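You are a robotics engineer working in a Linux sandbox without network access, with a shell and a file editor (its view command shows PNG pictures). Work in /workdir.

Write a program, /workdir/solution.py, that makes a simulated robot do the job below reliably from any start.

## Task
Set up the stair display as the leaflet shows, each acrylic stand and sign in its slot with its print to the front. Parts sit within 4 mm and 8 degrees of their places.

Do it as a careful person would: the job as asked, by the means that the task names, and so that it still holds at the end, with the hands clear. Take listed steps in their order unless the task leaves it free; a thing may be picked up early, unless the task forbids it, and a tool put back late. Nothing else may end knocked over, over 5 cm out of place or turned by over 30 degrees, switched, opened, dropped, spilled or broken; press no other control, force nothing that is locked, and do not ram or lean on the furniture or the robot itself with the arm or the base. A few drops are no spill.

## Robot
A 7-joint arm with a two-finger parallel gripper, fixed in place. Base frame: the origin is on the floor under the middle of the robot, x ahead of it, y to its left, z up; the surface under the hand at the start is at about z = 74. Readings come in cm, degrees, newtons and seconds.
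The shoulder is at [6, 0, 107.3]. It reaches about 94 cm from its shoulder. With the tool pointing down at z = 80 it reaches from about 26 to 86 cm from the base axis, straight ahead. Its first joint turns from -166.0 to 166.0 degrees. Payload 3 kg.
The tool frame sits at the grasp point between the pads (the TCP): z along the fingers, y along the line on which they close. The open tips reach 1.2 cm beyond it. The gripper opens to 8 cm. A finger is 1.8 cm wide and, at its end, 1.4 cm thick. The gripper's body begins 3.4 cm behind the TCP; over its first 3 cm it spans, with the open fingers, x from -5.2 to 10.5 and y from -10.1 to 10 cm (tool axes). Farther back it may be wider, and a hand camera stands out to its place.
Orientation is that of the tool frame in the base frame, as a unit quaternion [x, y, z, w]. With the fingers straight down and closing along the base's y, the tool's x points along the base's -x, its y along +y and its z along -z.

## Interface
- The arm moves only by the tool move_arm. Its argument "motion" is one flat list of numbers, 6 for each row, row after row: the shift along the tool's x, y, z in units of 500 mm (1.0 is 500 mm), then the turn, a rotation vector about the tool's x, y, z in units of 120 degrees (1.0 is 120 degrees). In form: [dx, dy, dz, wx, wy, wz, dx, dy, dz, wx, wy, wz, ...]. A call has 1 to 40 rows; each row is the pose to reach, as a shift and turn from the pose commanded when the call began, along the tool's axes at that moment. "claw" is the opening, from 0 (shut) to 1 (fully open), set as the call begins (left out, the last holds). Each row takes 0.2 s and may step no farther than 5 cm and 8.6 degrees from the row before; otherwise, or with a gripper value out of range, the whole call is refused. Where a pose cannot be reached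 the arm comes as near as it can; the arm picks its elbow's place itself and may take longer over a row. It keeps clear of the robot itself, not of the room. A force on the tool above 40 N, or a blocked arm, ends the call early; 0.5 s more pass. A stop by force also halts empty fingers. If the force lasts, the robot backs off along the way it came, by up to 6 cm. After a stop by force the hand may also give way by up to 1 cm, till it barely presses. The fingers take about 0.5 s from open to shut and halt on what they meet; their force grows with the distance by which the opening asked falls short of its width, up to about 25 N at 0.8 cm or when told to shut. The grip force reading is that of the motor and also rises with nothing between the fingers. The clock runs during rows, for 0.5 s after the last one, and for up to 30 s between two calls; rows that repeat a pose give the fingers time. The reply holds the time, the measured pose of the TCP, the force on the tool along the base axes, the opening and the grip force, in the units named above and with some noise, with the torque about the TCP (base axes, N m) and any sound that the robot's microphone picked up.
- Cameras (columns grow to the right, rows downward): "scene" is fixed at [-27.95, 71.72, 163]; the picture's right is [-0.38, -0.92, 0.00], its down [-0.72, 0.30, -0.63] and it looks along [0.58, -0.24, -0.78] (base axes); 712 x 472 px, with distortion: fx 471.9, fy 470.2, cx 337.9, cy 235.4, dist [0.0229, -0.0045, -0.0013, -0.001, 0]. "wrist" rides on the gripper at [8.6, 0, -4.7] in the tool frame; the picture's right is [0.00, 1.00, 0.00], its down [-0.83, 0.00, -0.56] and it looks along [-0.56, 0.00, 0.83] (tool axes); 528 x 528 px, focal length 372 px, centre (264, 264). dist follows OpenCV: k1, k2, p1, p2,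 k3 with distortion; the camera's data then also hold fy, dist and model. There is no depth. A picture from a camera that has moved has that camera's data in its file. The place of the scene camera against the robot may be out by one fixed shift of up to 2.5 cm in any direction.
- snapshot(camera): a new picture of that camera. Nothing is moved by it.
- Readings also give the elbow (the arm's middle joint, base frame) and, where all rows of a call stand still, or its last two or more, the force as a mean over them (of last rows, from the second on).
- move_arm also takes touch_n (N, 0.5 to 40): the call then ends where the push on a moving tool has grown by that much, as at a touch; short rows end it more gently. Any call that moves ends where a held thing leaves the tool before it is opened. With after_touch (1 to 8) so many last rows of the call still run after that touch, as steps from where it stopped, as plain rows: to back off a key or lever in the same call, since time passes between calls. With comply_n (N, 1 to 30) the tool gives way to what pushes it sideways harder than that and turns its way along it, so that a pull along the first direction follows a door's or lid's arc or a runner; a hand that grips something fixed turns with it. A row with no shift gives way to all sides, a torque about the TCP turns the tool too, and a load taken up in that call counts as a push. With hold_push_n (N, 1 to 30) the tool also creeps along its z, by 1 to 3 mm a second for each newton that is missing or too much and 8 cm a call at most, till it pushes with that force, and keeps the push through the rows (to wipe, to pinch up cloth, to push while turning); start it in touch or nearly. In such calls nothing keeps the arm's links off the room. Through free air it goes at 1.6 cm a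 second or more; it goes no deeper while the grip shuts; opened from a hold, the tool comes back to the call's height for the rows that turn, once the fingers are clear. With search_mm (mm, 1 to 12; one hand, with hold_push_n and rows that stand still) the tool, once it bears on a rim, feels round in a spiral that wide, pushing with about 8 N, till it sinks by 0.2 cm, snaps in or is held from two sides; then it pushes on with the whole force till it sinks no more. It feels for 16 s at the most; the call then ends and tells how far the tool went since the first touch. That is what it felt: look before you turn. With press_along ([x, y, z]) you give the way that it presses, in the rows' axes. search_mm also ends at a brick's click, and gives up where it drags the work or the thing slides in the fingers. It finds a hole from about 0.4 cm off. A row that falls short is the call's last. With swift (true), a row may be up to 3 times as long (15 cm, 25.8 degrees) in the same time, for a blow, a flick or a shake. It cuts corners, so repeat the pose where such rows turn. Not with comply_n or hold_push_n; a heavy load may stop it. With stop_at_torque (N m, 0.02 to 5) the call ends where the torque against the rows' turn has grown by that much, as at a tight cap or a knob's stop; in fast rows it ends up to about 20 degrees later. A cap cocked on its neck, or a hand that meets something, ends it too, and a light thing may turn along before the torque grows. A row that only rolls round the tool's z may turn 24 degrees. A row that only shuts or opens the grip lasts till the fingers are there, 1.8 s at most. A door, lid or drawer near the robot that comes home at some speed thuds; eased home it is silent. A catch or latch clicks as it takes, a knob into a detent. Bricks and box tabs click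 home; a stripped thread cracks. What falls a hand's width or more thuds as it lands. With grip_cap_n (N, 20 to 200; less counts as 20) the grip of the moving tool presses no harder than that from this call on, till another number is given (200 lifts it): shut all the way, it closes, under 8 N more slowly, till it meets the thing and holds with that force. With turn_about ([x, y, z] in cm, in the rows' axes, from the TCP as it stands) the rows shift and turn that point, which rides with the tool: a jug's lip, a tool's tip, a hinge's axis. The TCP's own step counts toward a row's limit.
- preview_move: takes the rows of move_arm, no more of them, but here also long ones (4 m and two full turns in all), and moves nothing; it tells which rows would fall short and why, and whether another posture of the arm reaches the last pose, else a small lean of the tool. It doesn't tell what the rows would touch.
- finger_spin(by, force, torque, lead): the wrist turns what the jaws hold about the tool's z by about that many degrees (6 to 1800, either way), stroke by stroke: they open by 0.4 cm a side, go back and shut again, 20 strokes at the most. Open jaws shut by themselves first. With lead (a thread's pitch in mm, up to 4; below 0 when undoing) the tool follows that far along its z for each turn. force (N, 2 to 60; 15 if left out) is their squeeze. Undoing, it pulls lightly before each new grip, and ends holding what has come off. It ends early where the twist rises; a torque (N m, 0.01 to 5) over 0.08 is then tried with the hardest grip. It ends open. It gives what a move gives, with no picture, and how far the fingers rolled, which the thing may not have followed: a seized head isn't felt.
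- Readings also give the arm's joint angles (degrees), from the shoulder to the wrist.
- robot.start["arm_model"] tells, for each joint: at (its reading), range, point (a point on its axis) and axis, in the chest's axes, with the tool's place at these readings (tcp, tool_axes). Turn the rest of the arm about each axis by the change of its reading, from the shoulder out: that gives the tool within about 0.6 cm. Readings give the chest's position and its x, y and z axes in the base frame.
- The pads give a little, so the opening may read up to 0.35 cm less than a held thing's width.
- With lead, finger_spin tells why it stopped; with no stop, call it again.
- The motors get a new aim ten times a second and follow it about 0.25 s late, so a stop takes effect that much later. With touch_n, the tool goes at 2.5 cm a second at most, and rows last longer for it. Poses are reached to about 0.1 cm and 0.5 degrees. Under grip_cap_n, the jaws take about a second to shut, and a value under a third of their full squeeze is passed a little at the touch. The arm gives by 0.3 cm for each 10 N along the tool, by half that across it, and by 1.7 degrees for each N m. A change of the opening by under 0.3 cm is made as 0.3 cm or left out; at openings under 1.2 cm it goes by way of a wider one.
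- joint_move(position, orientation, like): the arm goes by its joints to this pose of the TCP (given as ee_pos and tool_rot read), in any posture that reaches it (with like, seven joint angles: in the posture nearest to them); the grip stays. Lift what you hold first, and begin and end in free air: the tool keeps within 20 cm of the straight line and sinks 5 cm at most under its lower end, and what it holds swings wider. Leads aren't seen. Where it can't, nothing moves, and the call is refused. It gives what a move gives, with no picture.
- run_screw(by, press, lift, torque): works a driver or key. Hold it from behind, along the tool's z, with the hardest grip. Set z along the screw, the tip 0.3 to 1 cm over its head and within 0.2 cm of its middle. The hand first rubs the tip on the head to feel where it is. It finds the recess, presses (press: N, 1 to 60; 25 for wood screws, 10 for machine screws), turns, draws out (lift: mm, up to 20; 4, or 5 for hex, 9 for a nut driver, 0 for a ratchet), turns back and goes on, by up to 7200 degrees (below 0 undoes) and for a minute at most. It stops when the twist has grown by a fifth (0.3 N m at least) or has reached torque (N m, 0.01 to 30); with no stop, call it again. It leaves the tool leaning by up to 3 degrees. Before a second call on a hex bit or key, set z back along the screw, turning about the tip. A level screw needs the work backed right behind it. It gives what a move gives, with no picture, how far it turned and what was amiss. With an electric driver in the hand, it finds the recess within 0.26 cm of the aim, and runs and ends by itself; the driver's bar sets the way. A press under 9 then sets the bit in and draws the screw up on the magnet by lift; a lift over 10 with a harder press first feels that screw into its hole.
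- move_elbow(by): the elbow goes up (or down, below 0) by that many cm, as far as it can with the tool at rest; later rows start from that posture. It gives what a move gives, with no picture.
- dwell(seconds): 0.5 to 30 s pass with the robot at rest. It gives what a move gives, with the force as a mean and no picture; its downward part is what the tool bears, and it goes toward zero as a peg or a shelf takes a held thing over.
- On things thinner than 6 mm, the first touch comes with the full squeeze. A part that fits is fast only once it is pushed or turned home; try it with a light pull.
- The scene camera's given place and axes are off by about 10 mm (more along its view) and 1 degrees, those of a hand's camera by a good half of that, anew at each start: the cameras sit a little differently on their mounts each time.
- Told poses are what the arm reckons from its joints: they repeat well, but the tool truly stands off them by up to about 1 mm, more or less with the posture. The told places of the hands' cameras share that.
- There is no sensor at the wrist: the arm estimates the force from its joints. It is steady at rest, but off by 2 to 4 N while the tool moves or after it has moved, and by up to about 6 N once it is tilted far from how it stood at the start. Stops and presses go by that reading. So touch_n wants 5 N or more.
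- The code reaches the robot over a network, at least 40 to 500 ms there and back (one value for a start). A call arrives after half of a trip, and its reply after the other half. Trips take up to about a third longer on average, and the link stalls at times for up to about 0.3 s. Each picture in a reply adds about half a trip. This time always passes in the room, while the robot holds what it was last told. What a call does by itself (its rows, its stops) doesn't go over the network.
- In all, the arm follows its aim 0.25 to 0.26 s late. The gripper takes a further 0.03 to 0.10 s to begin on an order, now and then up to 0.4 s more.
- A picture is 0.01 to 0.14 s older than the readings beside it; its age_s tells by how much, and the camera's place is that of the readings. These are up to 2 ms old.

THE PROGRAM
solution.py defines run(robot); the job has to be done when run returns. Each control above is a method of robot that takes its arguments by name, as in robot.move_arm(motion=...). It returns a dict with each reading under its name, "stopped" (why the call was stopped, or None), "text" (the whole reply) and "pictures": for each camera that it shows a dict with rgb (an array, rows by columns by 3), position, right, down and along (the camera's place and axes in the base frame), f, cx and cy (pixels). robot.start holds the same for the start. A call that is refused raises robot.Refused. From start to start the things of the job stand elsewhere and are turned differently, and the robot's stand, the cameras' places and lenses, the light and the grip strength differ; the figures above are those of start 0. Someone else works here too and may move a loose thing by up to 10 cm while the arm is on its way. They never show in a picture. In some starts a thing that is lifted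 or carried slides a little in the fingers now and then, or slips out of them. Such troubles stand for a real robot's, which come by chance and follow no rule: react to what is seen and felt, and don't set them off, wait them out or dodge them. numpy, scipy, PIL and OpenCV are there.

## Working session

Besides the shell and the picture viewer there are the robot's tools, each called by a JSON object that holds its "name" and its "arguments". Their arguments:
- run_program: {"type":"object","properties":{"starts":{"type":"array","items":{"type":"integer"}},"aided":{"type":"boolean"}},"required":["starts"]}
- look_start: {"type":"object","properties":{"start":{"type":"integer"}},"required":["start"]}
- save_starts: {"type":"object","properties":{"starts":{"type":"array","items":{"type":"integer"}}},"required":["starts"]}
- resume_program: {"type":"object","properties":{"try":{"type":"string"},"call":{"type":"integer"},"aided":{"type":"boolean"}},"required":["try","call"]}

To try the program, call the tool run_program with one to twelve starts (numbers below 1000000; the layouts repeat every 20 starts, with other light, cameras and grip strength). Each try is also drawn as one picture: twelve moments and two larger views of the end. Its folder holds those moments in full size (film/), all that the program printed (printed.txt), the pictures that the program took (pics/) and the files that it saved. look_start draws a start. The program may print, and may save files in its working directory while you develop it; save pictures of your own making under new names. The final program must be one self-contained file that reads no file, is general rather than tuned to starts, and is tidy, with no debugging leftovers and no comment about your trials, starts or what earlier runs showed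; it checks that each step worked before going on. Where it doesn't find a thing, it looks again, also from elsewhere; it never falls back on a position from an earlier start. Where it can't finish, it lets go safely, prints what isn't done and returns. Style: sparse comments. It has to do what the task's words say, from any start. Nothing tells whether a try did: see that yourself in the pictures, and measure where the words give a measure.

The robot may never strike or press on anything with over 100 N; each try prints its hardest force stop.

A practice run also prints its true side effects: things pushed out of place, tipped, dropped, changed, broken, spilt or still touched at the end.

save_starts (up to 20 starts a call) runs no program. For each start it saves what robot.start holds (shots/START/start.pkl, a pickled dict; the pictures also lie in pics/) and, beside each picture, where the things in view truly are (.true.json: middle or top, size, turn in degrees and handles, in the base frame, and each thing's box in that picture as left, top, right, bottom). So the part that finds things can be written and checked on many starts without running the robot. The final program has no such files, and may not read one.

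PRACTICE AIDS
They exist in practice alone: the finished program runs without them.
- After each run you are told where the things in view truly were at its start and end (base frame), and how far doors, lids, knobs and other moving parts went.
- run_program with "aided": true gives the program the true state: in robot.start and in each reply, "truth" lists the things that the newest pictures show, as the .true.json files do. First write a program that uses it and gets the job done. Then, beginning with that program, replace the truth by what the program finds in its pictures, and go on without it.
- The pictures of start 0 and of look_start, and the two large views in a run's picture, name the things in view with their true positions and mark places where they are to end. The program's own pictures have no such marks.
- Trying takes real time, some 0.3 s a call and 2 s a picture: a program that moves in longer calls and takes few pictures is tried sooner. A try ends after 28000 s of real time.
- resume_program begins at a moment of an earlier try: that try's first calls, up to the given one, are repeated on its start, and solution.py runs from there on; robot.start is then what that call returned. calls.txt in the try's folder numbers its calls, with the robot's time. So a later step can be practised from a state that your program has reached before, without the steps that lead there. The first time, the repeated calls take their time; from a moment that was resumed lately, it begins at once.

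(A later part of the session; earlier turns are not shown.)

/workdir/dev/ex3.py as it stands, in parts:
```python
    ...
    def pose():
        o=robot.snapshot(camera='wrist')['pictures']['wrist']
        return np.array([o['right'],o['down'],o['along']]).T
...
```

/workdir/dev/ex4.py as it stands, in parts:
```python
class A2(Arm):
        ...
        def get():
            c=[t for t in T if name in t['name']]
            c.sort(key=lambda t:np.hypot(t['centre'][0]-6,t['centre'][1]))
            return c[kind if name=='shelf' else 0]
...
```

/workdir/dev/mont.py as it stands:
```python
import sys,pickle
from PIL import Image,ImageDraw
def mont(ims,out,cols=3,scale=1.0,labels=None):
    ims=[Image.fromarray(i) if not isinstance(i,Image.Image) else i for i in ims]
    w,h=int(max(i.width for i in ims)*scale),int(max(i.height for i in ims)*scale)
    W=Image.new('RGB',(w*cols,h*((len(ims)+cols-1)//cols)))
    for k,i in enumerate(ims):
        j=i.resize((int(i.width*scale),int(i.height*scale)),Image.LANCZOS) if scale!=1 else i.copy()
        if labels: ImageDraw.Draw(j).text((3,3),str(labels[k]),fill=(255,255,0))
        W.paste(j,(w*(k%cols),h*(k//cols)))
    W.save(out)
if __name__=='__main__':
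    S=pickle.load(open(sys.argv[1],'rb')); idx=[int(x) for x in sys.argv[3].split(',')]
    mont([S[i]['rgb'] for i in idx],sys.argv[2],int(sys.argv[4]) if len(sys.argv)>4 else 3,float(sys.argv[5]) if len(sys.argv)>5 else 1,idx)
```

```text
truly, at the start (base frame, cm): display base middle [58.7, 11.9, 75.1], turned -88.0 degrees; stepped side panel middle [74.2, 37.5, 80.6], turned -67.0 degrees; stepped side panel middle [79.7, 39.9, 80.6], turned -67.0 degrees; slotted shelf middle [49.4, 53.9, 74.5], turned 93.0 degrees; slotted shelf middle [56.2, 44.5, 74.5], turned -90.0 degrees; slotted shelf middle [64.2, 48.2, 74.5], turned -91.0 degrees; frog acrylic stand middle [57.5, -16.5, 77.9], turned -90.0 degrees; price sign middle [65.0, -24.5, 77.7], turned -90.0 degrees; bird acrylic stand middle [65.0, -8.5, 77.7], turned -90.0 degrees; cat acrylic stand middle [50.0, -24.5, 78.0], turned -90.0 degrees; rabbit acrylic stand middle [65.0, -16.5, 78.3], turned -90.0 degrees; bear acrylic stand middle [50.0, -8.5, 77.9], turned -90.0 degrees; cloud acrylic stand middle [57.5, -24.5, 77.7], turned -90.0 degrees; star acrylic stand middle [50.0, -16.5, 78.0], turned -90.0 degrees; fish acrylic stand middle [57.5, -8.5, 77.7], turned -90.0 degrees; name plate middle [72.3, -16.5, 77.0], turned -90.0 degrees
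truly, at the end (base frame, cm): display base middle [58.7, 11.9, 75.1], turned -88.0 degrees; stepped side panel middle [79.7, 39.9, 80.6], turned -67.0 degrees; slotted shelf middle [49.8, 54.0, 74.5], turned 95.0 degrees; slotted shelf middle [57.0, 44.2, 74.5], turned -91.0 degrees; frog acrylic stand middle [57.5, -16.5, 77.9], turned -90.0 degrees; price sign middle [65.0, -24.5, 77.7], turned -90.0 degrees; bird acrylic stand middle [65.0, -8.5, 77.7], turned -90.0 degrees; cat acrylic stand middle [50.0, -24.5, 78.0], turned -90.0 degrees; rabbit acrylic stand middle [65.0, -16.5, 78.3], turned -90.0 degrees; bear acrylic stand middle [50.1, -8.4, 77.9], turned -90.0 degrees; cloud acrylic stand middle [57.5, -24.4, 77.7], turned -90.0 degrees; star acrylic stand middle [50.0, -16.4, 78.0], turned -90.0 degrees; fish acrylic stand middle [57.6, -8.5, 77.7], turned -90.0 degrees; name plate middle [72.3, -16.5, 77.0], turned -90.0 degrees; large slotted block middle [60.5, -16.5, 75.0], turned -90.0 degrees; leaflet middle [95.8, -6.0, 87.3], turned -88.0 degrees
: [57.5, -16.5, 77.9], 'size': [4.1, 0.5, 5.7], 'yaw': -90.0, 'tilt': 0, 'foot_top_z': [75.0, 80.7]}
   !! 185.8 ['stops so far: 4, the hardest at 149 N'] [65.02 -8.5  83.86] 2.45
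   !! 187.4 ['stops so far: 4, the hardest at 149 N'] [65.02 -8.5  79.91] 2.45
   !! 188.4 ['stops so far: 4, the hardest at 149 N'] [65.02 -8.5  79.81] 0.49
   !! 189.2 ['stops so far: 4, the hardest at 149 N'] [64.99 -8.52 79.92] 0.49
   !! 190.6 ['stops so far: 4, the hardest at 149 N'] [64.94 -8.49 82.91] 0.49
   !! 192.6 ['stops so far: 4, the hardest at 149 N'] [65.02 -8.46 93.99] 0.49
   !! 194.4 ['stops so far: 4, the hardest at 149 N'] [58.64 11.88 93.99] 0.49
   !! 196.9 ['stops so far: 4, the hardest at 149 N'] [64.9  -8.41 94.03] 0.49
   !! 198.3 ['stops so far: 4, the hardest at 149 N'] [64.98 -8.53 81.92] 0.49
   !! 202.4 ['stops so far: 4, the hardest at 149 N'] [65.   -8.53 79.69] 2.51
   !! 203.9 ['stops so far: 4, the hardest at 149 N'] [65.06 -8.43 94.95] 2.51
bird f up:[ 0.  -0.1  2.1] y-0 t0 g0.49 | far:[-0.   0.1  2.1] y-0 t0 g0.49 | back:[-0.  -0.   2.1] y-0 t0 g0.49 dz -0.11 203.9
   !! 205.3 ['stops so far: 4, the hardest at 149 N'] [ 64.95 -24.46  94.98] 2.51
   MOVED 205.3 {'name': 'bird acrylic stand', 'centre': [65.0, -8.5, 79.8], 'size': [4.1, 0.5, 5.4], 'yaw': -90.0, 'tilt': 0, 'foot_top_z': [77.1, 82.5]} {'name': 'bird acrylic stand', 'centre': [65.0, -8.5, 77.7], 'size': [4.1, 0.5, 5.4], 'yaw': -90.0, 'tilt': 0, 'foot_top_z': [75.0, 80.4]}
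   !! 206.7 ['stops so far: 4, the hardest at 149 N'] [ 65.01 -24.54  83.93] 2.51
   !! 207.6 ['stops so far: 4, the hardest at 149 N'] [ 65.02 -24.54  80.02] 2.51
   !! 208.4 ['stops so far: 4, the hardest at 149 N'] [ 64.97 -24.51  79.97] 0.46
   !! 209.2 ['stops so far: 4, the hardest at 149 N'] [ 64.98 -24.53  79.98] 0.46
   !! 210.4 ['stops so far: 4, the hardest at 149 N'] [ 65.   -24.49  82.88] 0.46
   !! 211.7 ['stops so far: 4, the hardest at 149 N'] [ 64.97 -24.44  93.92] 0.46
   !! 215.0 ['stops so far: 4, the hardest at 149 N'] [58.76 11.79 94.1 ] 0.46
   !! 218.4 ['stops so far: 4, the hardest at 149 N'] [ 64.97 -24.43  94.01] 0.46
   !! 220.4 ['stops so far: 4, the hardest at 149 N'] [ 64.99 -24.51  81.88] 0.46
   !! 223.8 ['stops so far: 4, the hardest at 149 N'] [ 64.98 -24.55  79.98] 2.45
   !! 225.6 ['stops so far: 4, the hardest at 149 N'] [ 65.   -24.45  94.99] 2.45
price f up:[-0.  -0.   2.2] y-0 t1 g0.46 | far:[-0.   0.1  2.2] y-0 t1 g0.46 | back:[-0.  -0.   2.3] y-0 t1 g0.46 dz 0.08 225.6

start 33: the program ran to its end; ended at 250 s after 173 calls; force stops 2, the hardest at 40 N; side effects: none; picture: runs/006_start33/film.png
truly, at the start (base frame, cm): display base middle [56.7, 13.3, 75.1], turned -119.0 degrees; stepped side panel middle [69.6, 43.8, 80.6], turned -100.0 degrees; stepped side panel middle [75.5, 42.8, 80.6], turned -100.0 degrees; slotted shelf middle [42.7, 49.7, 74.5], turned -97.0 degrees; slotted shelf middle [51.2, 44.5, 74.5], turned -90.0 degrees; slotted shelf middle [60.3, 47.3, 74.5], turned -92.0 degrees; frog acrylic stand middle [53.6, -17.4, 77.9], turned -90.0 degrees; price sign middle [61.0, -25.5, 77.7], turned -90.0 degrees; bird acrylic stand middle [61.1, -9.5, 77.7], turned -90.0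 degrees; cat acrylic stand middle [46.0, -25.4, 78.0], turned -90.0 degrees; rabbit acrylic stand middle [61.1, -17.5, 78.3], turned -90.0 degrees; bear acrylic stand middle [46.1, -9.4, 77.9], turned -90.0 degrees; cloud acrylic stand middle [53.5, -25.4, 77.7], turned -90.0 degrees; star acrylic stand middle [46.1, -17.4, 78.0], turned -90.0 degrees; fish acrylic stand middle [53.6, -9.5, 77.7], turned -90.0 degrees; name plate middle [68.4, -17.5, 77.0], turned -90.0 degrees
truly, at the end (base frame, cm): display base middle [56.7, 13.3, 75.1], turned -119.0 degrees; stepped side panel middle [69.6, 43.8, 80.6], turned -100.0 degrees; stepped side panel middle [75.5, 42.8, 80.6], turned -100.0 degrees; slotted shelf middle [42.7, 50.0, 74.5], turned -97.0 degrees; slotted shelf middle [51.2, 44.5, 74.5], turned -90.0 degrees; slotted shelf middle [60.3, 47.3, 74.5], turned -92.0 degrees; frog acrylic stand middle [53.3, -17.4, 77.9], turned -91.0 degrees; price sign middle [60.7, -25.4, 77.7], turned -91.0 degrees; bird acrylic stand middle [60.9, -9.5, 77.7], turned -91.0 degrees; cat acrylic stand middle [45.7, -25.2, 78.0], turned -90.0 degrees; rabbit acrylic stand middle [60.8, -17.5, 78.3], turned -91.0 degrees; bear acrylic stand middle [45.9, -9.3, 77.9], turned -91.0 degrees; cloud acrylic stand middle [53.2, -25.4, 77.7], turned -90.0 degrees; star acrylic stand middle [45.8, -17.4, 78.0], turned -91.0 degrees; fish acrylic stand middle [53.5, -9.4, 77.7], turned -91.0 degrees; name plate middle [68.1, -17.6, 77.0], turned -91.0 degrees
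.1, 82.8]} {'name': 'frog acrylic stand', 'centre': [53.3, -17.4, 77.9], 'size': [4.1, 0.5, 5.7], 'yaw': -91.0, 'tilt': 0, 'foot_top_z': [75.0, 80.7]}
   !! 208.9 ['stops so far: 2, the hardest at 40 N'] [60.98 -9.58 83.91] 2.5
   !! 209.9 ['stops so far: 2, the hardest at 40 N'] [61.03 -9.48 79.97] 2.5
   !! 211.2 ['stops so far: 2, the hardest at 40 N'] [61.03 -9.45 79.96] 0.43
   !! 212.1 ['stops so far: 2, the hardest at 40 N'] [61.02 -9.46 79.96] 0.43
   !! 213.4 ['stops so far: 2, the hardest at 40 N'] [60.97 -9.52 82.8 ] 0.42
   !! 214.8 ['stops so far: 2, the hardest at 40 N'] [61.01 -9.49 94.  ] 0.42
   !! 217.1 ['stops so far: 2, the hardest at 40 N'] [56.68 13.32 94.03] 0.42
   !! 219.4 ['stops so far: 2, the hardest at 40 N'] [61.04 -9.57 93.91] 0.42
   !! 220.7 ['stops so far: 2, the hardest at 40 N'] [60.98 -9.49 81.9 ] 0.42
   !! 224.7 ['stops so far: 2, the hardest at 40 N'] [61.01 -9.45 79.95] 2.52
   !! 226.2 ['stops so far: 2, the hardest at 40 N'] [60.87 -9.48 95.06] 2.52
bird f up:[0.  0.  2.3] y-0 t0 g0.42 | far:[0.  0.1 2.2] y-0 t0 g0.42 | back:[0.  0.1 2.2] y-0 t0 g0.42 dz 0.05 226.2
   !! 227.7 ['stops so far: 2, the hardest at 40 N'] [ 60.84 -25.53  94.92] 2.52
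   MOVED 227.7 {'name': 'bird acrylic stand', 'centre': [60.9, -9.5, 79.7], 'size': [4.1, 0.5, 5.4], 'yaw': -91.0, 'tilt': 0, 'foot_top_z': [77.0, 82.3]} {'name': 'bird acrylic stand', 'centre': [60.9, -9.5, 77.7], 'size': [4.1, 0.5, 5.4], 'yaw': -91.0, 'tilt': 0, 'foot_top_z': [75.0, 80.4]}
   !! 229.6 ['stops so far: 2, the hardest at 40 N'] [ 60.7  -25.58  83.9 ] 2.52
   !! 230.5 ['stops so far: 2, the hardest at 40 N'] [ 60.85 -25.48  79.96] 2.52
   !! 231.9 ['stops so far: 2, the hardest at 40 N'] [ 60.79 -25.53  79.9 ] 0.5
   !! 232.8 ['stops so far: 2, the hardest at 40 N'] [ 60.79 -25.53  79.9 ] 0.5
   !! 234.4 ['stops so far: 2, the hardest at 40 N'] [ 60.78 -25.49  82.87] 0.5
   !! 235.7 ['stops so far: 2, the hardest at 40 N'] [ 60.75 -25.49  94.04] 0.5
   !! 239.3 ['stops so far: 2, the hardest at 40 N'] [56.76 13.23 93.95] 0.5
   !! 242.9 ['stops so far: 2, the hardest at 40 N'] [ 60.84 -25.4   94.05] 0.5
   !! 244.2 ['stops so far: 2, the hardest at 40 N'] [ 60.77 -25.45  81.84] 0.5
   !! 248.8 ['stops so far: 2, the hardest at 40 N'] [ 60.75 -25.57  79.75] 2.5
   !! 250.4 ['stops so far: 2, the hardest at 40 N'] [ 60.78 -25.52  94.98] 2.5
price f up:[0.  0.1 2.1] y-0 t0 g0.5 | far:[-0.1  0.1  2.2] y-0 t0 g0.5 | back:[-0.   0.2  2.1] y-0 t0 g0.5 dz 0.00 250.4

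start 35: the program ran to its end; ended at 273 s after 173 calls; force stops 0; side effects: none; picture: runs/006_start35/film.png
truly, at the start (base frame, cm): display base middle [62.5, 18.8, 75.1], turned 1.0 degrees; stepped side panel middle [67.8, 41.7, 80.6], turned -98.0 degrees; stepped side panel middle [73.8, 40.9, 80.6], turned -98.0 degrees; slotted shelf middle [42.1, 49.7, 74.5], turned 97.0 degrees; slotted shelf middle [51.3, 52.9, 74.5], turned -85.0 degrees; slotted shelf middle [59.3, 49.5, 74.5], turned -87.0 degrees; frog acrylic stand middle [49.7, -14.9, 77.9], turned -91.0 degrees; price sign middle [57.1, -23.0, 77.7], turned -91.0 degrees; bird acrylic stand middle [57.4, -7.0, 77.7], turned -91.0 degrees; cat acrylic stand middle [42.1, -22.8, 78.0], turned -91.0 degrees; rabbit acrylic stand middle [57.2, -15.0, 78.3], turned -91.0 degrees; bear acrylic stand middle [42.4, -6.8, 77.9], turned -91.0 degrees; cloud acrylic stand middle [49.6, -22.9, 77.7], turned -91.0 degrees; star acrylic stand middle [42.2, -14.8, 78.0], turned -91.0 degrees; fish acrylic stand middle [49.9, -7.0, 77.7], turned -91.0 degrees; name plate middle [64.5, -15.2, 77.0], turned -91.0 degrees
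truly, at the end (base frame, cm): display base middle [62.5, 18.8, 75.1], turned 1.0 degrees; stepped side panel middle [73.8, 40.9, 80.6], turned -98.0 degrees; slotted shelf middle [43.4, 39.9, 74.5], turned 98.0 degrees; slotted shelf middle [51.3, 52.9, 74.5], turned -85.0 degrees; slotted shelf middle [59.3, 49.5, 74.5], turned -87.0 degrees; frog acrylic stand middle [49.7, -15.0, 77.9], turned -91.0 degrees; price sign middle [57.1, -23.1, 77.7], turned -91.0 degrees; bird acrylic stand middle [57.4, -7.0, 77.7], turned -91.0 degrees; cat acrylic stand middle [42.1, -22.8, 78.0], turned -91.0 degrees; rabbit acrylic stand middle [57.2, -15.0, 78.3], turned -91.0 degrees; bear acrylic stand middle [42.3, -6.8, 77.9], turned -91.0 degrees; cloud acrylic stand middle [49.6, -22.8, 77.7], turned -91.0 degrees; star acrylic stand middle [42.2, -14.7, 78.0], turned -91.0 degrees; fish acrylic stand middle [49.9, -7.0, 77.7], turned -91.0 degrees; name plate middle [64.5, -15.2, 77.0], turned -91.0 degrees; large slotted block middle [52.7, -15.0, 75.0], turned -91.0 degrees
aw': -91.0, 'tilt': 0, 'foot_top_z': [75.0, 81.0]}
bear e up:[0.1 0.1 1.2] y0 t0 g4.06 | far:[0.1 0.1 1.1] y-0 t0 g4.06 | back:[0.1 0.  1.2] y-0 t0 g4.06 dz 0.03 85.4
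   MOVED 89.0 {'name': 'bear acrylic stand', 'centre': [42.3, -6.8, 79.9], 'size': [4.1, 0.5, 5.7], 'yaw': -91.0, 'tilt': 0, 'foot_top_z': [77.1, 82.8]} {'name': 'bear acrylic stand', 'centre': [42.3, -6.8, 77.9], 'size': [4.1, 0.5, 5.7], 'yaw': -91.0, 'tilt': 0, 'foot_top_z': [75.0, 80.7]}
shelf 0 up:[-0.   0.   0.9] y0 t0 g4.37 | far:[-0.  -0.   0.8] y-0 t0 g4.37 | back:[-0.   0.1  0.9] y0 t0 g4.37 dz -0.01 112.8
cloud f up:[ 0.  -0.1  2.2] y-0 t0 g0.43 | far:[0.1 0.1 2.2] y-0 t0 g0.43 | back:[-0.1 -0.   2.2] y-0 t0 g0.43 dz 0.02 141.2
   MOVED 142.8 {'name': 'cloud acrylic stand', 'centre': [49.6, -22.9, 79.7], 'size': [4.7, 0.5, 5.4], 'yaw': -91.0, 'tilt': 0, 'foot_top_z': [77.0, 82.4]} {'name': 'cloud acrylic stand', 'centre': [49.6, -22.8, 77.7], 'size': [4.7, 0.5, 5.4], 'yaw': -91.0, 'tilt': 0, 'foot_top_z': [75.0, 80.4]}
fish f up:[-0.1 -0.1  2.1] y-0 t0 g0.43 | far:[-0.   0.   2.1] y-0 t0 g0.43 | back:[-0.   0.1  2.1] y0 t0 g0.43 dz -0.01 166.2
   MOVED 169.6 {'name': 'fish acrylic stand', 'centre': [49.8, -7.0, 79.8], 'size': [4.7, 0.5, 5.4], 'yaw': -91.0, 'tilt': 0, 'foot_top_z': [77.1, 82.5]} {'name': 'fish acrylic stand', 'centre': [49.9, -7.0, 77.7], 'size': [4.7, 0.5, 5.4], 'yaw': -91.0, 'tilt': 0, 'foot_top_z': [75.0, 80.4]}
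shelf 1 up:[10.  -0.2  1.5] y1 t3 g4.37 | far:[10.  -0.2  1.5] y1 t3 g4.37 | back:[10.  -0.1  1.5] y1 t3 g4.37 dz -0.01 194.5
frog f up:[0.1 0.  2.2] y-0 t0 g0.51 | far:[0.1 0.  2.2] y-0 t0 g0.51 | back:[ 0.  -0.   2.2] y-0 t0 g0.51 dz -0.12 223.1
   MOVED 225.3 {'name': 'frog acrylic stand', 'centre': [49.7, -15.0, 80.0], 'size': [4.1, 0.5, 5.7], 'yaw': -91.0, 'tilt': 0, 'foot_top_z': [77.1, 82.8]} {'name': 'frog acrylic stand', 'centre': [49.7, -15.0, 77.9], 'size': [4.1, 0.5, 5.7], 'yaw': -91.0, 'tilt': 0, 'foot_top_z': [75.0, 80.7]}
bird f up:[0.2 0.  2.2] y-0 t0 g0.43 | far:[0.1 0.  2.2] y0 t0 g0.43 | back:[0.1 0.  2.2] y0 t0 g0.43 dz -0.01 248.2
   MOVED 249.9 {'name': 'bird acrylic stand', 'centre': [57.4, -7.0, 79.7], 'size': [4.1, 0.5, 5.4], 'yaw': -91.0, 'tilt': 0, 'foot_top_z': [77.0, 82.4]} {'name': 'bird acrylic stand', 'centre': [57.4, -7.0, 77.7], 'size': [4.1, 0.5, 5.4], 'yaw': -91.0, 'tilt': 0, 'foot_top_z': [75.0, 80.4]}
price f up:[0.1 0.  2.2] y-0 t0 g0.43 | far:[0.  0.1 2.2] y-0 t0 g0.43 | back:[0.  0.  2.2] y-0 t0 g0.43 dz 0.00 272.9

start 36: the program ran to its end; ended at 226 s after 173 calls; force stops 1, the hardest at 40 N; side effects: none; picture: runs/006_start36/film.png
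truly, at the start (base frame, cm): display base middle [62.5, 17.6, 75.1], turned 175.0 degrees; stepped side panel middle [75.7, 51.1, 80.6], turned -120.0 degrees; stepped side panel middle [80.9, 48.1, 80.6], turned -120.0 degrees; slotted shelf middle [45.4, 67.0, 74.5], turned -99.0 degrees; slotted shelf middle [43.3, 30.0, 74.5], turned 85.0 degrees; slotted shelf middle [60.6, 57.4, 74.5], turned -85.0 degrees; frog acrylic stand middle [56.6, -10.5, 77.9], turned -100.0 degrees; price sign middle [62.5, -19.7, 77.7], turned -100.0 degrees; bird acrylic stand middle [65.4, -4.0, 77.7], turned -100.0 degrees; cat acrylic stand middle [47.8, -17.0, 78.0], turned -100.0 degrees; rabbit acrylic stand middle [64.0, -11.9, 78.3], turned -100.0 degrees; bear acrylic stand middle [50.6, -1.3, 77.9], turned -100.0 degrees; cloud acrylic stand middle [55.2, -18.4, 77.7], turned -100.0 degrees; star acrylic stand middle [49.2, -9.2, 78.0], turned -100.0 degrees; fish acrylic stand middle [58.0, -2.7, 77.7], turned -100.0 degrees; name plate middle [71.1, -13.2, 77.0], turned -100.0 degrees
truly, at the end (base frame, cm): display base middle [62.5, 17.6, 75.1], turned 175.0 degrees; stepped side panel middle [75.7, 51.1, 80.6], turned -120.0 degrees; stepped side panel middle [80.9, 48.1, 80.6], turned -120.0 degrees; slotted shelf middle [45.4, 66.9, 74.5], turned -99.0 degrees; slotted shelf middle [43.4, 30.1, 74.5], turned 85.0 degrees; slotted shelf middle [60.6, 57.4, 74.5], turned -85.0 degrees; frog acrylic stand middle [56.6, -10.5, 77.9], turned -100.0 degrees; price sign middle [59.0, -17.1, 76.3], turned -71.0 degrees; bird acrylic stand middle [65.4, -4.0, 77.7], turned -100.0 degrees; cat acrylic stand middle [47.8, -17.0, 78.0], turned -100.0 degrees; rabbit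 acrylic stand middle [64.0, -11.9, 78.3], turned -100.0 degrees; bear acrylic stand middle [50.6, -1.3, 77.9], turned -100.0 degrees; cloud acrylic stand middle [55.2, -18.4, 77.7], turned -100.0 degrees; star acrylic stand middle [49.2, -9.2, 78.0], turned -100.0 degrees; fish acrylic stand middle [58.0, -2.7, 77.7], turned -100.0 degrees; name plate middle [71.1, -13.2, 77.0], turned -100.0 degrees
_z': [75.0, 80.7]}
   !! 191.2 ['stops so far: 1, the hardest at 40 N'] [65.42 -4.12 83.87] 2.53
   !! 192.2 ['stops so far: 1, the hardest at 40 N'] [65.41 -3.98 79.89] 2.53
   !! 193.6 ['stops so far: 1, the hardest at 40 N'] [65.41 -3.98 79.9 ] 0.43
   !! 194.4 ['stops so far: 1, the hardest at 40 N'] [65.43 -3.98 79.91] 0.43
   !! 195.7 ['stops so far: 1, the hardest at 40 N'] [65.36 -4.03 82.89] 0.49
   !! 197.1 ['stops so far: 1, the hardest at 40 N'] [65.4  -4.01 94.02] 0.43
   !! 199.8 ['stops so far: 1, the hardest at 40 N'] [62.56 17.52 94.  ] 0.43
   !! 202.4 ['stops so far: 1, the hardest at 40 N'] [65.39 -3.84 93.97] 0.43
   !! 204.5 ['stops so far: 1, the hardest at 40 N'] [65.39 -4.04 81.87] 0.43
   !! 207.7 ['stops so far: 1, the hardest at 40 N'] [65.43 -4.05 79.7 ] 2.53
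   !! 209.1 ['stops so far: 1, the hardest at 40 N'] [65.42 -3.95 94.94] 2.53
bird f up:[-0.   0.   2.2] y-0 t0 g0.43 | far:[ 0.  -0.   2.2] y0 t0 g0.43 | back:[ 0.1 -0.   2.2] y0 t0 g0.43 dz 0.00 209.1
   !! 210.6 ['stops so far: 1, the hardest at 40 N'] [ 62.57 -19.78  95.04] 2.53
   MOVED 210.6 {'name': 'bird acrylic stand', 'centre': [65.4, -4.1, 79.7], 'size': [4.1, 0.5, 5.4], 'yaw': -100.0, 'tilt': 0, 'foot_top_z': [77.0, 82.4]} {'name': 'bird acrylic stand', 'centre': [65.4, -4.0, 77.7], 'size': [4.1, 0.5, 5.4], 'yaw': -100.0, 'tilt': 0, 'foot_top_z': [75.0, 80.4]}
   !! 212.1 ['stops so far: 1, the hardest at 40 N'] [ 62.53 -19.75  83.87] 2.53
   !! 213.0 ['stops so far: 1, the hardest at 40 N'] [ 62.51 -19.66  79.99] 2.53
   !! 214.3 ['stops so far: 1, the hardest at 40 N'] [ 62.49 -19.65  79.94] 0.43
   !! 215.2 ['stops so far: 1, the hardest at 40 N'] [ 62.49 -19.65  79.94] 0.43
   !! 216.5 ['stops so far: 1, the hardest at 40 N'] [ 62.45 -19.73  82.83] 0.43
   !! 217.9 ['stops so far: 1, the hardest at 40 N'] [ 62.5  -19.68  94.02] 0.43
   !! 219.4 ['heard: thud', 'stops so far: 1, the hardest at 40 N', 'stopped in row 3: the held thing left the tool; the commanded pose is now the measured one'] [62.53 -8.96 93.98] 0.0
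   !! 220.9 ['stops so far: 1, the hardest at 40 N'] [ 62.49 -19.72  93.96] 0.0
   !! 222.2 ['stops so far: 1, the hardest at 40 N'] [ 62.61 -19.78  82.46] 0.0
   !! 225.1 ['stops so far: 1, the hardest at 40 N'] [ 62.5  -19.72  82.44] 2.51
   !! 226.3 ['stops so far: 1, the hardest at 40 N'] [ 62.4  -19.63  95.03] 2.51
price f up:[ 0.1 -0.   2.2] y-0 t0 g0.43 | far:[ 8.9 -1.  15.2] y-0 t37 g0.0 | back:[-1.9  0.9  3.8] y-0 t31 g0.0 dz 2.58 226.3

start 38: the program ran to its end; ended at 233 s after 173 calls; force stops 0; side effects: none; picture: runs/006_start38/film.png
truly, at the start (base frame, cm): display base middle [47.4, 46.6, 75.1], turned 43.0 degrees; stepped side panel middle [32.1, 76.9, 80.6], turned -47.0 degrees; stepped side panel middle [36.5, 81.0, 80.6], turned -47.0 degrees; slotted shelf middle [20.4, 55.9, 74.5], turned -38.0 degrees; slotted shelf middle [40.7, 63.2, 74.5], turned 41.0 degrees; slotted shelf middle [17.8, 73.7, 74.5], turned -56.0 degrees; frog acrylic stand middle [64.6, 25.5, 77.9], turned -40.0 degrees; price sign middle [75.6, 26.0, 77.7], turned -40.0 degrees; bird acrylic stand middle [63.4, 36.3, 77.7], turned -40.0 degrees; cat acrylic stand middle [65.8, 14.6, 78.0], turned -40.0 degrees; rabbit acrylic stand middle [69.5, 31.2, 78.3], turned -40.0 degrees; bear acrylic stand middle [53.7, 24.9, 77.9], turned -40.0 degrees; cloud acrylic stand middle [70.7, 20.3, 77.7], turned -40.0 degrees; star acrylic stand middle [59.8, 19.7, 78.0], turned -40.0 degrees; fish acrylic stand middle [58.6, 30.6, 77.7], turned -40.0 degrees; name plate middle [74.2, 36.7, 77.0], turned -40.0 degrees
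truly, at the end (base frame, cm): display base middle [47.4, 46.6, 75.1], turned 43.0 degrees; stepped side panel middle [32.1, 76.9, 80.6], turned -47.0 degrees; stepped side panel middle [36.5, 81.0, 80.6], turned -47.0 degrees; slotted shelf middle [20.4, 55.9, 74.5], turned -38.0 degrees; slotted shelf middle [40.8, 63.2, 74.5], turned 41.0 degrees; slotted shelf middle [17.8, 73.7, 74.5], turned -56.0 degrees; frog acrylic stand middle [64.6, 25.4, 77.9], turned -40.0 degrees; price sign middle [75.7, 26.0, 77.7], turned -40.0 degrees; bird acrylic stand middle [63.3, 36.4, 77.7], turned -40.0 degrees; cat acrylic stand middle [65.9, 14.5, 78.0], turned -40.0 degrees; rabbit acrylic stand middle [69.5, 31.2, 78.3], turned -40.0 degrees; bear acrylic stand middle [53.8, 24.9, 77.9], turned -40.0 degrees; cloud acrylic stand middle [70.7, 20.3, 77.7], turned -40.0 degrees; star acrylic stand middle [59.8, 19.7, 78.0], turned -40.0 degrees; fish acrylic stand middle [58.6, 30.5, 77.7], turned -40.0 degrees; name plate middle [74.2, 36.7, 77.0], turned -40.0 degrees
tilt': 0, 'foot_top_z': [75.0, 81.0]}
bear e up:[-0.  -0.   1.1] y-0 t0 g4.06 | far:[-0.   0.   1.1] y-0 t0 g4.06 | back:[ 0.  -0.1  1.1] y-0 t0 g4.06 dz -0.05 69.1
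   MOVED 73.0 {'name': 'bear acrylic stand', 'centre': [53.7, 24.9, 79.9], 'size': [4.1, 0.5, 5.7], 'yaw': -40.0, 'tilt': 0, 'foot_top_z': [77.0, 82.7]} {'name': 'bear acrylic stand', 'centre': [53.8, 24.9, 77.9], 'size': [4.1, 0.5, 5.7], 'yaw': -40.0, 'tilt': 0, 'foot_top_z': [75.0, 80.7]}
shelf 0 up:[ 0.1 -0.   0.8] y0 t0 g4.36 | far:[ 0.1 -0.   0.9] y0 t0 g4.36 | back:[0.1 0.  0.9] y0 t1 g4.36 dz 0.00 95.2
cloud f up:[ 0.  -0.   2.2] y-0 t0 g0.43 | far:[-0.   0.   2.2] y-0 t0 g0.43 | back:[0.  0.1 2.2] y-0 t0 g0.43 dz -0.01 118.3
   MOVED 120.5 {'name': 'cloud acrylic stand', 'centre': [70.6, 20.2, 79.7], 'size': [4.7, 0.5, 5.4], 'yaw': -40.0, 'tilt': 0, 'foot_top_z': [77.0, 82.4]} {'name': 'cloud acrylic stand', 'centre': [70.7, 20.3, 77.7], 'size': [4.7, 0.5, 5.4], 'yaw': -40.0, 'tilt': 0, 'foot_top_z': [75.0, 80.4]}
fish f up:[-0.   0.   2.2] y-0 t0 g0.43 | far:[-0.1 -0.   2.1] y-0 t0 g0.43 | back:[ 0.  -0.   2.4] y0 t0 g0.43 dz 0.03 139.7
   MOVED 143.0 {'name': 'fish acrylic stand', 'centre': [58.6, 30.6, 79.6], 'size': [4.7, 0.5, 5.4], 'yaw': -40.0, 'tilt': 0, 'foot_top_z': [77.0, 82.3]} {'name': 'fish acrylic stand', 'centre': [58.6, 30.5, 77.7], 'size': [4.7, 0.5, 5.4], 'yaw': -40.0, 'tilt': 0, 'foot_top_z': [75.0, 80.4]}
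shelf 1 up:[-0.  -0.   0.8] y0 t0 g4.36 | far:[-0.  -0.   0.9] y0 t0 g4.36 | back:[ 0.  -0.   0.9] y0 t0 g4.36 dz -0.05 163.9
frog f up:[-0.  -0.1  2.2] y-0 t1 g0.45 | far:[-0.1 -0.1  2.3] y-0 t1 g0.45 | back:[0.  0.  2.4] y0 t1 g0.45 dz 0.03 187.9
   MOVED 189.3 {'name': 'frog acrylic stand', 'centre': [64.6, 25.3, 79.8], 'size': [4.1, 0.5, 5.7], 'yaw': -40.0, 'tilt': 1, 'foot_top_z': [77.0, 82.7]} {'name': 'frog acrylic stand', 'centre': [64.6, 25.4, 77.9], 'size': [4.1, 0.5, 5.7], 'yaw': -40.0, 'tilt': 0, 'foot_top_z': [75.0, 80.7]}
bird f up:[-0.1 -0.   2. ] y-0 t0 g0.49 | far:[-0.1 -0.   2.1] y0 t0 g0.49 | back:[-0.1  0.   2.1] y-0 t0 g0.49 dz -0.11 208.9
   MOVED 210.4 {'name': 'bird acrylic stand', 'centre': [63.3, 36.4, 79.9], 'size': [4.1, 0.5, 5.4], 'yaw': -40.0, 'tilt': 0, 'foot_top_z': [77.2, 82.6]} {'name': 'bird acrylic stand', 'centre': [63.3, 36.4, 77.7], 'size': [4.1, 0.5, 5.4], 'yaw': -40.0, 'tilt': 0, 'foot_top_z': [75.0, 80.4]}
price f up:[0. 0. 2.] y-0 t0 g0.49 | far:[-0.  -0.   2.1] y-0 t0 g0.49 | back:[0.  0.1 2.1] y-0 t0 g0.49 dz -0.04 232.8
```

```bash
cd /workdir; for d in runs/006_start*; do echo "== $d"; grep -v "MOVED" $d/printed.txt | grep -v "^   !! [0-9.]* \['stops so far[^']*'\]" | grep -v "mean force" | python3 -c "
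import sys,re
for l in sys.stdin:
    l=l.rstrip()
    if '!!' in l: print(re.sub('the commanded pose.*?\'','',l)[:150]); continue
    v=[[float(x) for x in m.split()] for m in re.findall(r'\[([^\]]*)\]',l)]
    t=[int(x) for x in re.findall(r' t(\d+)',l)]
    if len(v)<3 or max(abs(a-b) for w in v for a,b in zip(v[0],w))>.25 or max(t)>1 or abs(v[0][0])>.25 or abs(float(l.split()[-2]))>.25: print(l[:150])
"; done
```

```text
== runs/006_start20
   !! 96.1 ['stops so far: 1, the hardest at 90 N', 'stopped in row 1: the force on the tool passed its limit at 90 N (the readings are from after the
shelf 0 up:[ 0.3 -1.4 19.6] y-0 t0 g0.0 | far:[-30.4   3.7  19.5] y12 t0 g0.0 | back:[ 0.3 -1.4  2.9] y0 t0 g0.0 dz 0.81 116.3
   !! 176.1 ['stops so far: 2, the hardest at 90 N', 'stopped in row 1: the force on the tool passed its limit at 79 N (the readings are from after th
shelf 1 up:[ 0.3  1.5 19.5] y-0 t0 g0.0 | far:[-30.4   3.6  19.6] y12 t0 g0.0 | back:[0.2 1.6 2.8] y0 t0 g0.0 dz 0.85 196.6
== runs/006_start21
cat f up:[ 0.  -0.1  2.4] y0 t1 g0.43 | far:[-0.   0.   2.9] y1 t0 g0.41 | back:[ 0.  -0.1  3. ] y-0 t0 g0.41 dz 0.44 50.5
   !! 126.9 ['stopped in row 4: the held thing left the tool; ] [45.56 26.2  82.87] 0.0
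fish f up:[ 0.2  0.1 16.3] y-1 t0 g0.0 | far:[24.2 11.6 16.3] y-1 t0 g0.0 | back:[0.1 0.1 4.2] y-1 t0 g0.0 dz 1.69 138.5
frog f up:[ 0.1 -0.1  2.4] y0 t0 g0.43 | far:[-0. -0.  3.] y-0 t0 g0.41 | back:[ 0.1 -0.1  2.9] y0 t0 g0.41 dz 0.66 182.2
== runs/006_start24
== runs/006_start25
   !! 151.3 ['stops so far: 1, the hardest at 83 N', 'stopped in row 1: the force on the tool passed its limit at 83 N (the readings are from after th
   !! 152.3 ['stops so far: 2, the hardest at 83 N', 'stopped in row 1: the force on the tool passed its limit at 50 N (the readings are from after th
shelf 1 up:[-0.  -0.7 19.5] y-0 t0 g4.02 | far:[-26.9  -0.3  19.7] y-6 t0 g4.02 | back:[ 0.  -0.5  2.9] y0 t0 g4.02 dz 0.82 168.1
== runs/006_start26
== runs/006_start29
bear e up:[-0.  -0.   1.2] y-0 t0 g4.06 | far:[0.  0.  1.2] y0 t0 g4.06 | back:[ 0.  -0.1  1.1] y0 t0 g4.06 dz 0.72 74.3
== runs/006_start30
   !! 42.2 ['heard: thud', 'stopped in row 5: the held thing left the tool; ] [51.82  0.83 93.98] 0.0
cat f up:[-0.   0.   2.4] y0 t1 g0.47 | far:[-0.1  0.   2.4] y-0 t1 g0.47 | back:[-23.   -3.2   8.2] y-20 t90 g0.0 dz -0.14 50.4
shelf 0 up:[-0.   0.1  0.8] y0 t0 g4.36 | far:[-0.  -0.   0.8] y0 t0 g4.36 | back:[-0.1 -0.   1.2] y-0 t0 g4.36 dz 0.32 102.1
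   !! 120.2 ['heard: thud', 'stopped in row 9: the held thing left the tool; ] [ 58.87 -16.88  94.02] 0.0
cloud f up:[ 0.  -0.   2.2] y-0 t0 g0.43 | far:[-0.  -0.   2.2] y-0 t0 g0.43 | back:[-16.5   3.2   3.7] y-0 t138 g0.0 dz -0.26 126.3
bird f up:[-0.1 -0.   2.2] y0 t0 g0.43 | far:[-0.1  0.   2.6] y0 t0 g0.43 | back:[-0.  -0.   2.6] y0 t0 g0.43 dz 0.43 226.2
== runs/006_start32
   !! 72.5 ['stops so far: 2, the hardest at 88 N', 'stopped in row 1: the force on the tool passed its limit at 88 N (the readings are from after the
shelf 0 up:[ 0.5 -0.7 19.5] y-1 t0 g0.0 | far:[-32.1   1.9  19.5] y-1 t0 g0.0 | back:[ 0.4 -0.7  2.9] y-1 t0 g0.0 dz 0.87 91.1
   !! 121.1 ['stops so far: 3, the hardest at 149 N', 'stopped in row 1: the force on the tool passed its limit at 149 N (the readings are from after 
   !! 141.1 ['stops so far: 4, the hardest at 149 N', 'stopped in row 1: the force on the tool passed its limit at 40 N (the readings are from after t
== runs/006_start33
   !! 159.2 ['stops so far: 2, the hardest at 40 N', 'stopped in row 1: the force on the tool passed its limit at 40 N (the readings are from after th
shelf 1 up:[-0.3 -0.1  0.8] y0 t0 g4.37 | far:[-0.3 -0.   0.8] y0 t0 g4.37 | back:[-0.2  0.   0.8] y-0 t1 g4.37 dz -0.08 180.1
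== runs/006_start35
shelf 1 up:[10.  -0.2  1.5] y1 t3 g4.37 | far:[10.  -0.2  1.5] y1 t3 g4.37 | back:[10.  -0.1  1.5] y1 t3 g4.37 dz -0.01 194.5
== runs/006_start36
   !! 219.4 ['heard: thud', 'stops so far: 1, the hardest at 40 N', 'stopped in row 3: the held thing left the tool; ] [62.53 -8.96 93.98] 0.0
price f up:[ 0.1 -0.   2.2] y-0 t0 g0.43 | far:[ 8.9 -1.  15.2] y-0 t37 g0.0 | back:[-1.9  0.9  3.8] y-0 t31 g0.0 dz 2.58 226.3
== runs/006_start38
star e up:[-0.  -0.1  0.9] y-0 t0 g4.49 | far:[-0.  -0.1  1. ] y-0 t0 g4.47 | back:[-0.  -0.   0.9] y-0 t0 g4.47 dz 0.73 24.9
```

```bash
cd /workdir; cat > dev/handrect.py <<'E'
import numpy as np,cv2,pickle,sys
sys.path.insert(0,'dev')
from mont import mont
S=pickle.load(open('runs/004_start2/shots.pkl','rb'))
def proj(s,P):
    R=np.array([s['right'],s['down'],s['along']]); c=(P-s['position'])@R.T
    uv,_=cv2.projectPoints(c.reshape(-1,3),np.zeros(3),np.zeros(3),np.array([[s['f'],0,s['cx']-.5],[0,s.get('fy',s['f']),s['cy']-.5],[0,0,1]]),np.array(s.get('dist',[0.]*5),float))
    return uv.reshape(*P.shape[:-1],2)
def rect(s,o,ex,ey,xr,yr,res):
    xs=np.arange(xr[0],xr[1],1/res); ys=np.arange(yr[0],yr[1],1/res)
    P=np.array(o)+xs[None,:,None]*np.array(ex)+ys[:,None,None]*np.array(ey)
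    uv=proj(s,P@s['R'].T+s['p']).astype(np.float32)
    im=cv2.remap(s['rgb'],uv[...,0],uv[...,1],cv2.INTER_CUBIC)
    for x in range(int(np.ceil(xr[0])),int(xr[1])+1):
        for y in range(int(np.ceil(yr[0])),int(yr[1])+1):
            cv2.circle(im,(int((x-xr[0])*res),int((y-yr[0])*res)),1 if x and y else 2,(255,255,0) if x%5 and y%5 else (255,0,0),-1)
    return im
X,Y,Z=np.eye(3)
mont([rect(S[3],[0,0,0],X,Z,(-13,13),(-14,4),30),rect(S[4],[0,0,-3.4],Y,X,(-13,13),(-7,11),30),rect(S[0],[-2,0,0],Y,Z,(-13,13),(-14,4),30),rect(S[0],[-.9,0,0],Y,Z,(0,8.66),(-4,2),90)],'v/a.png',2)
E
python3 dev/handrect.py
```

```text
(no output)
```

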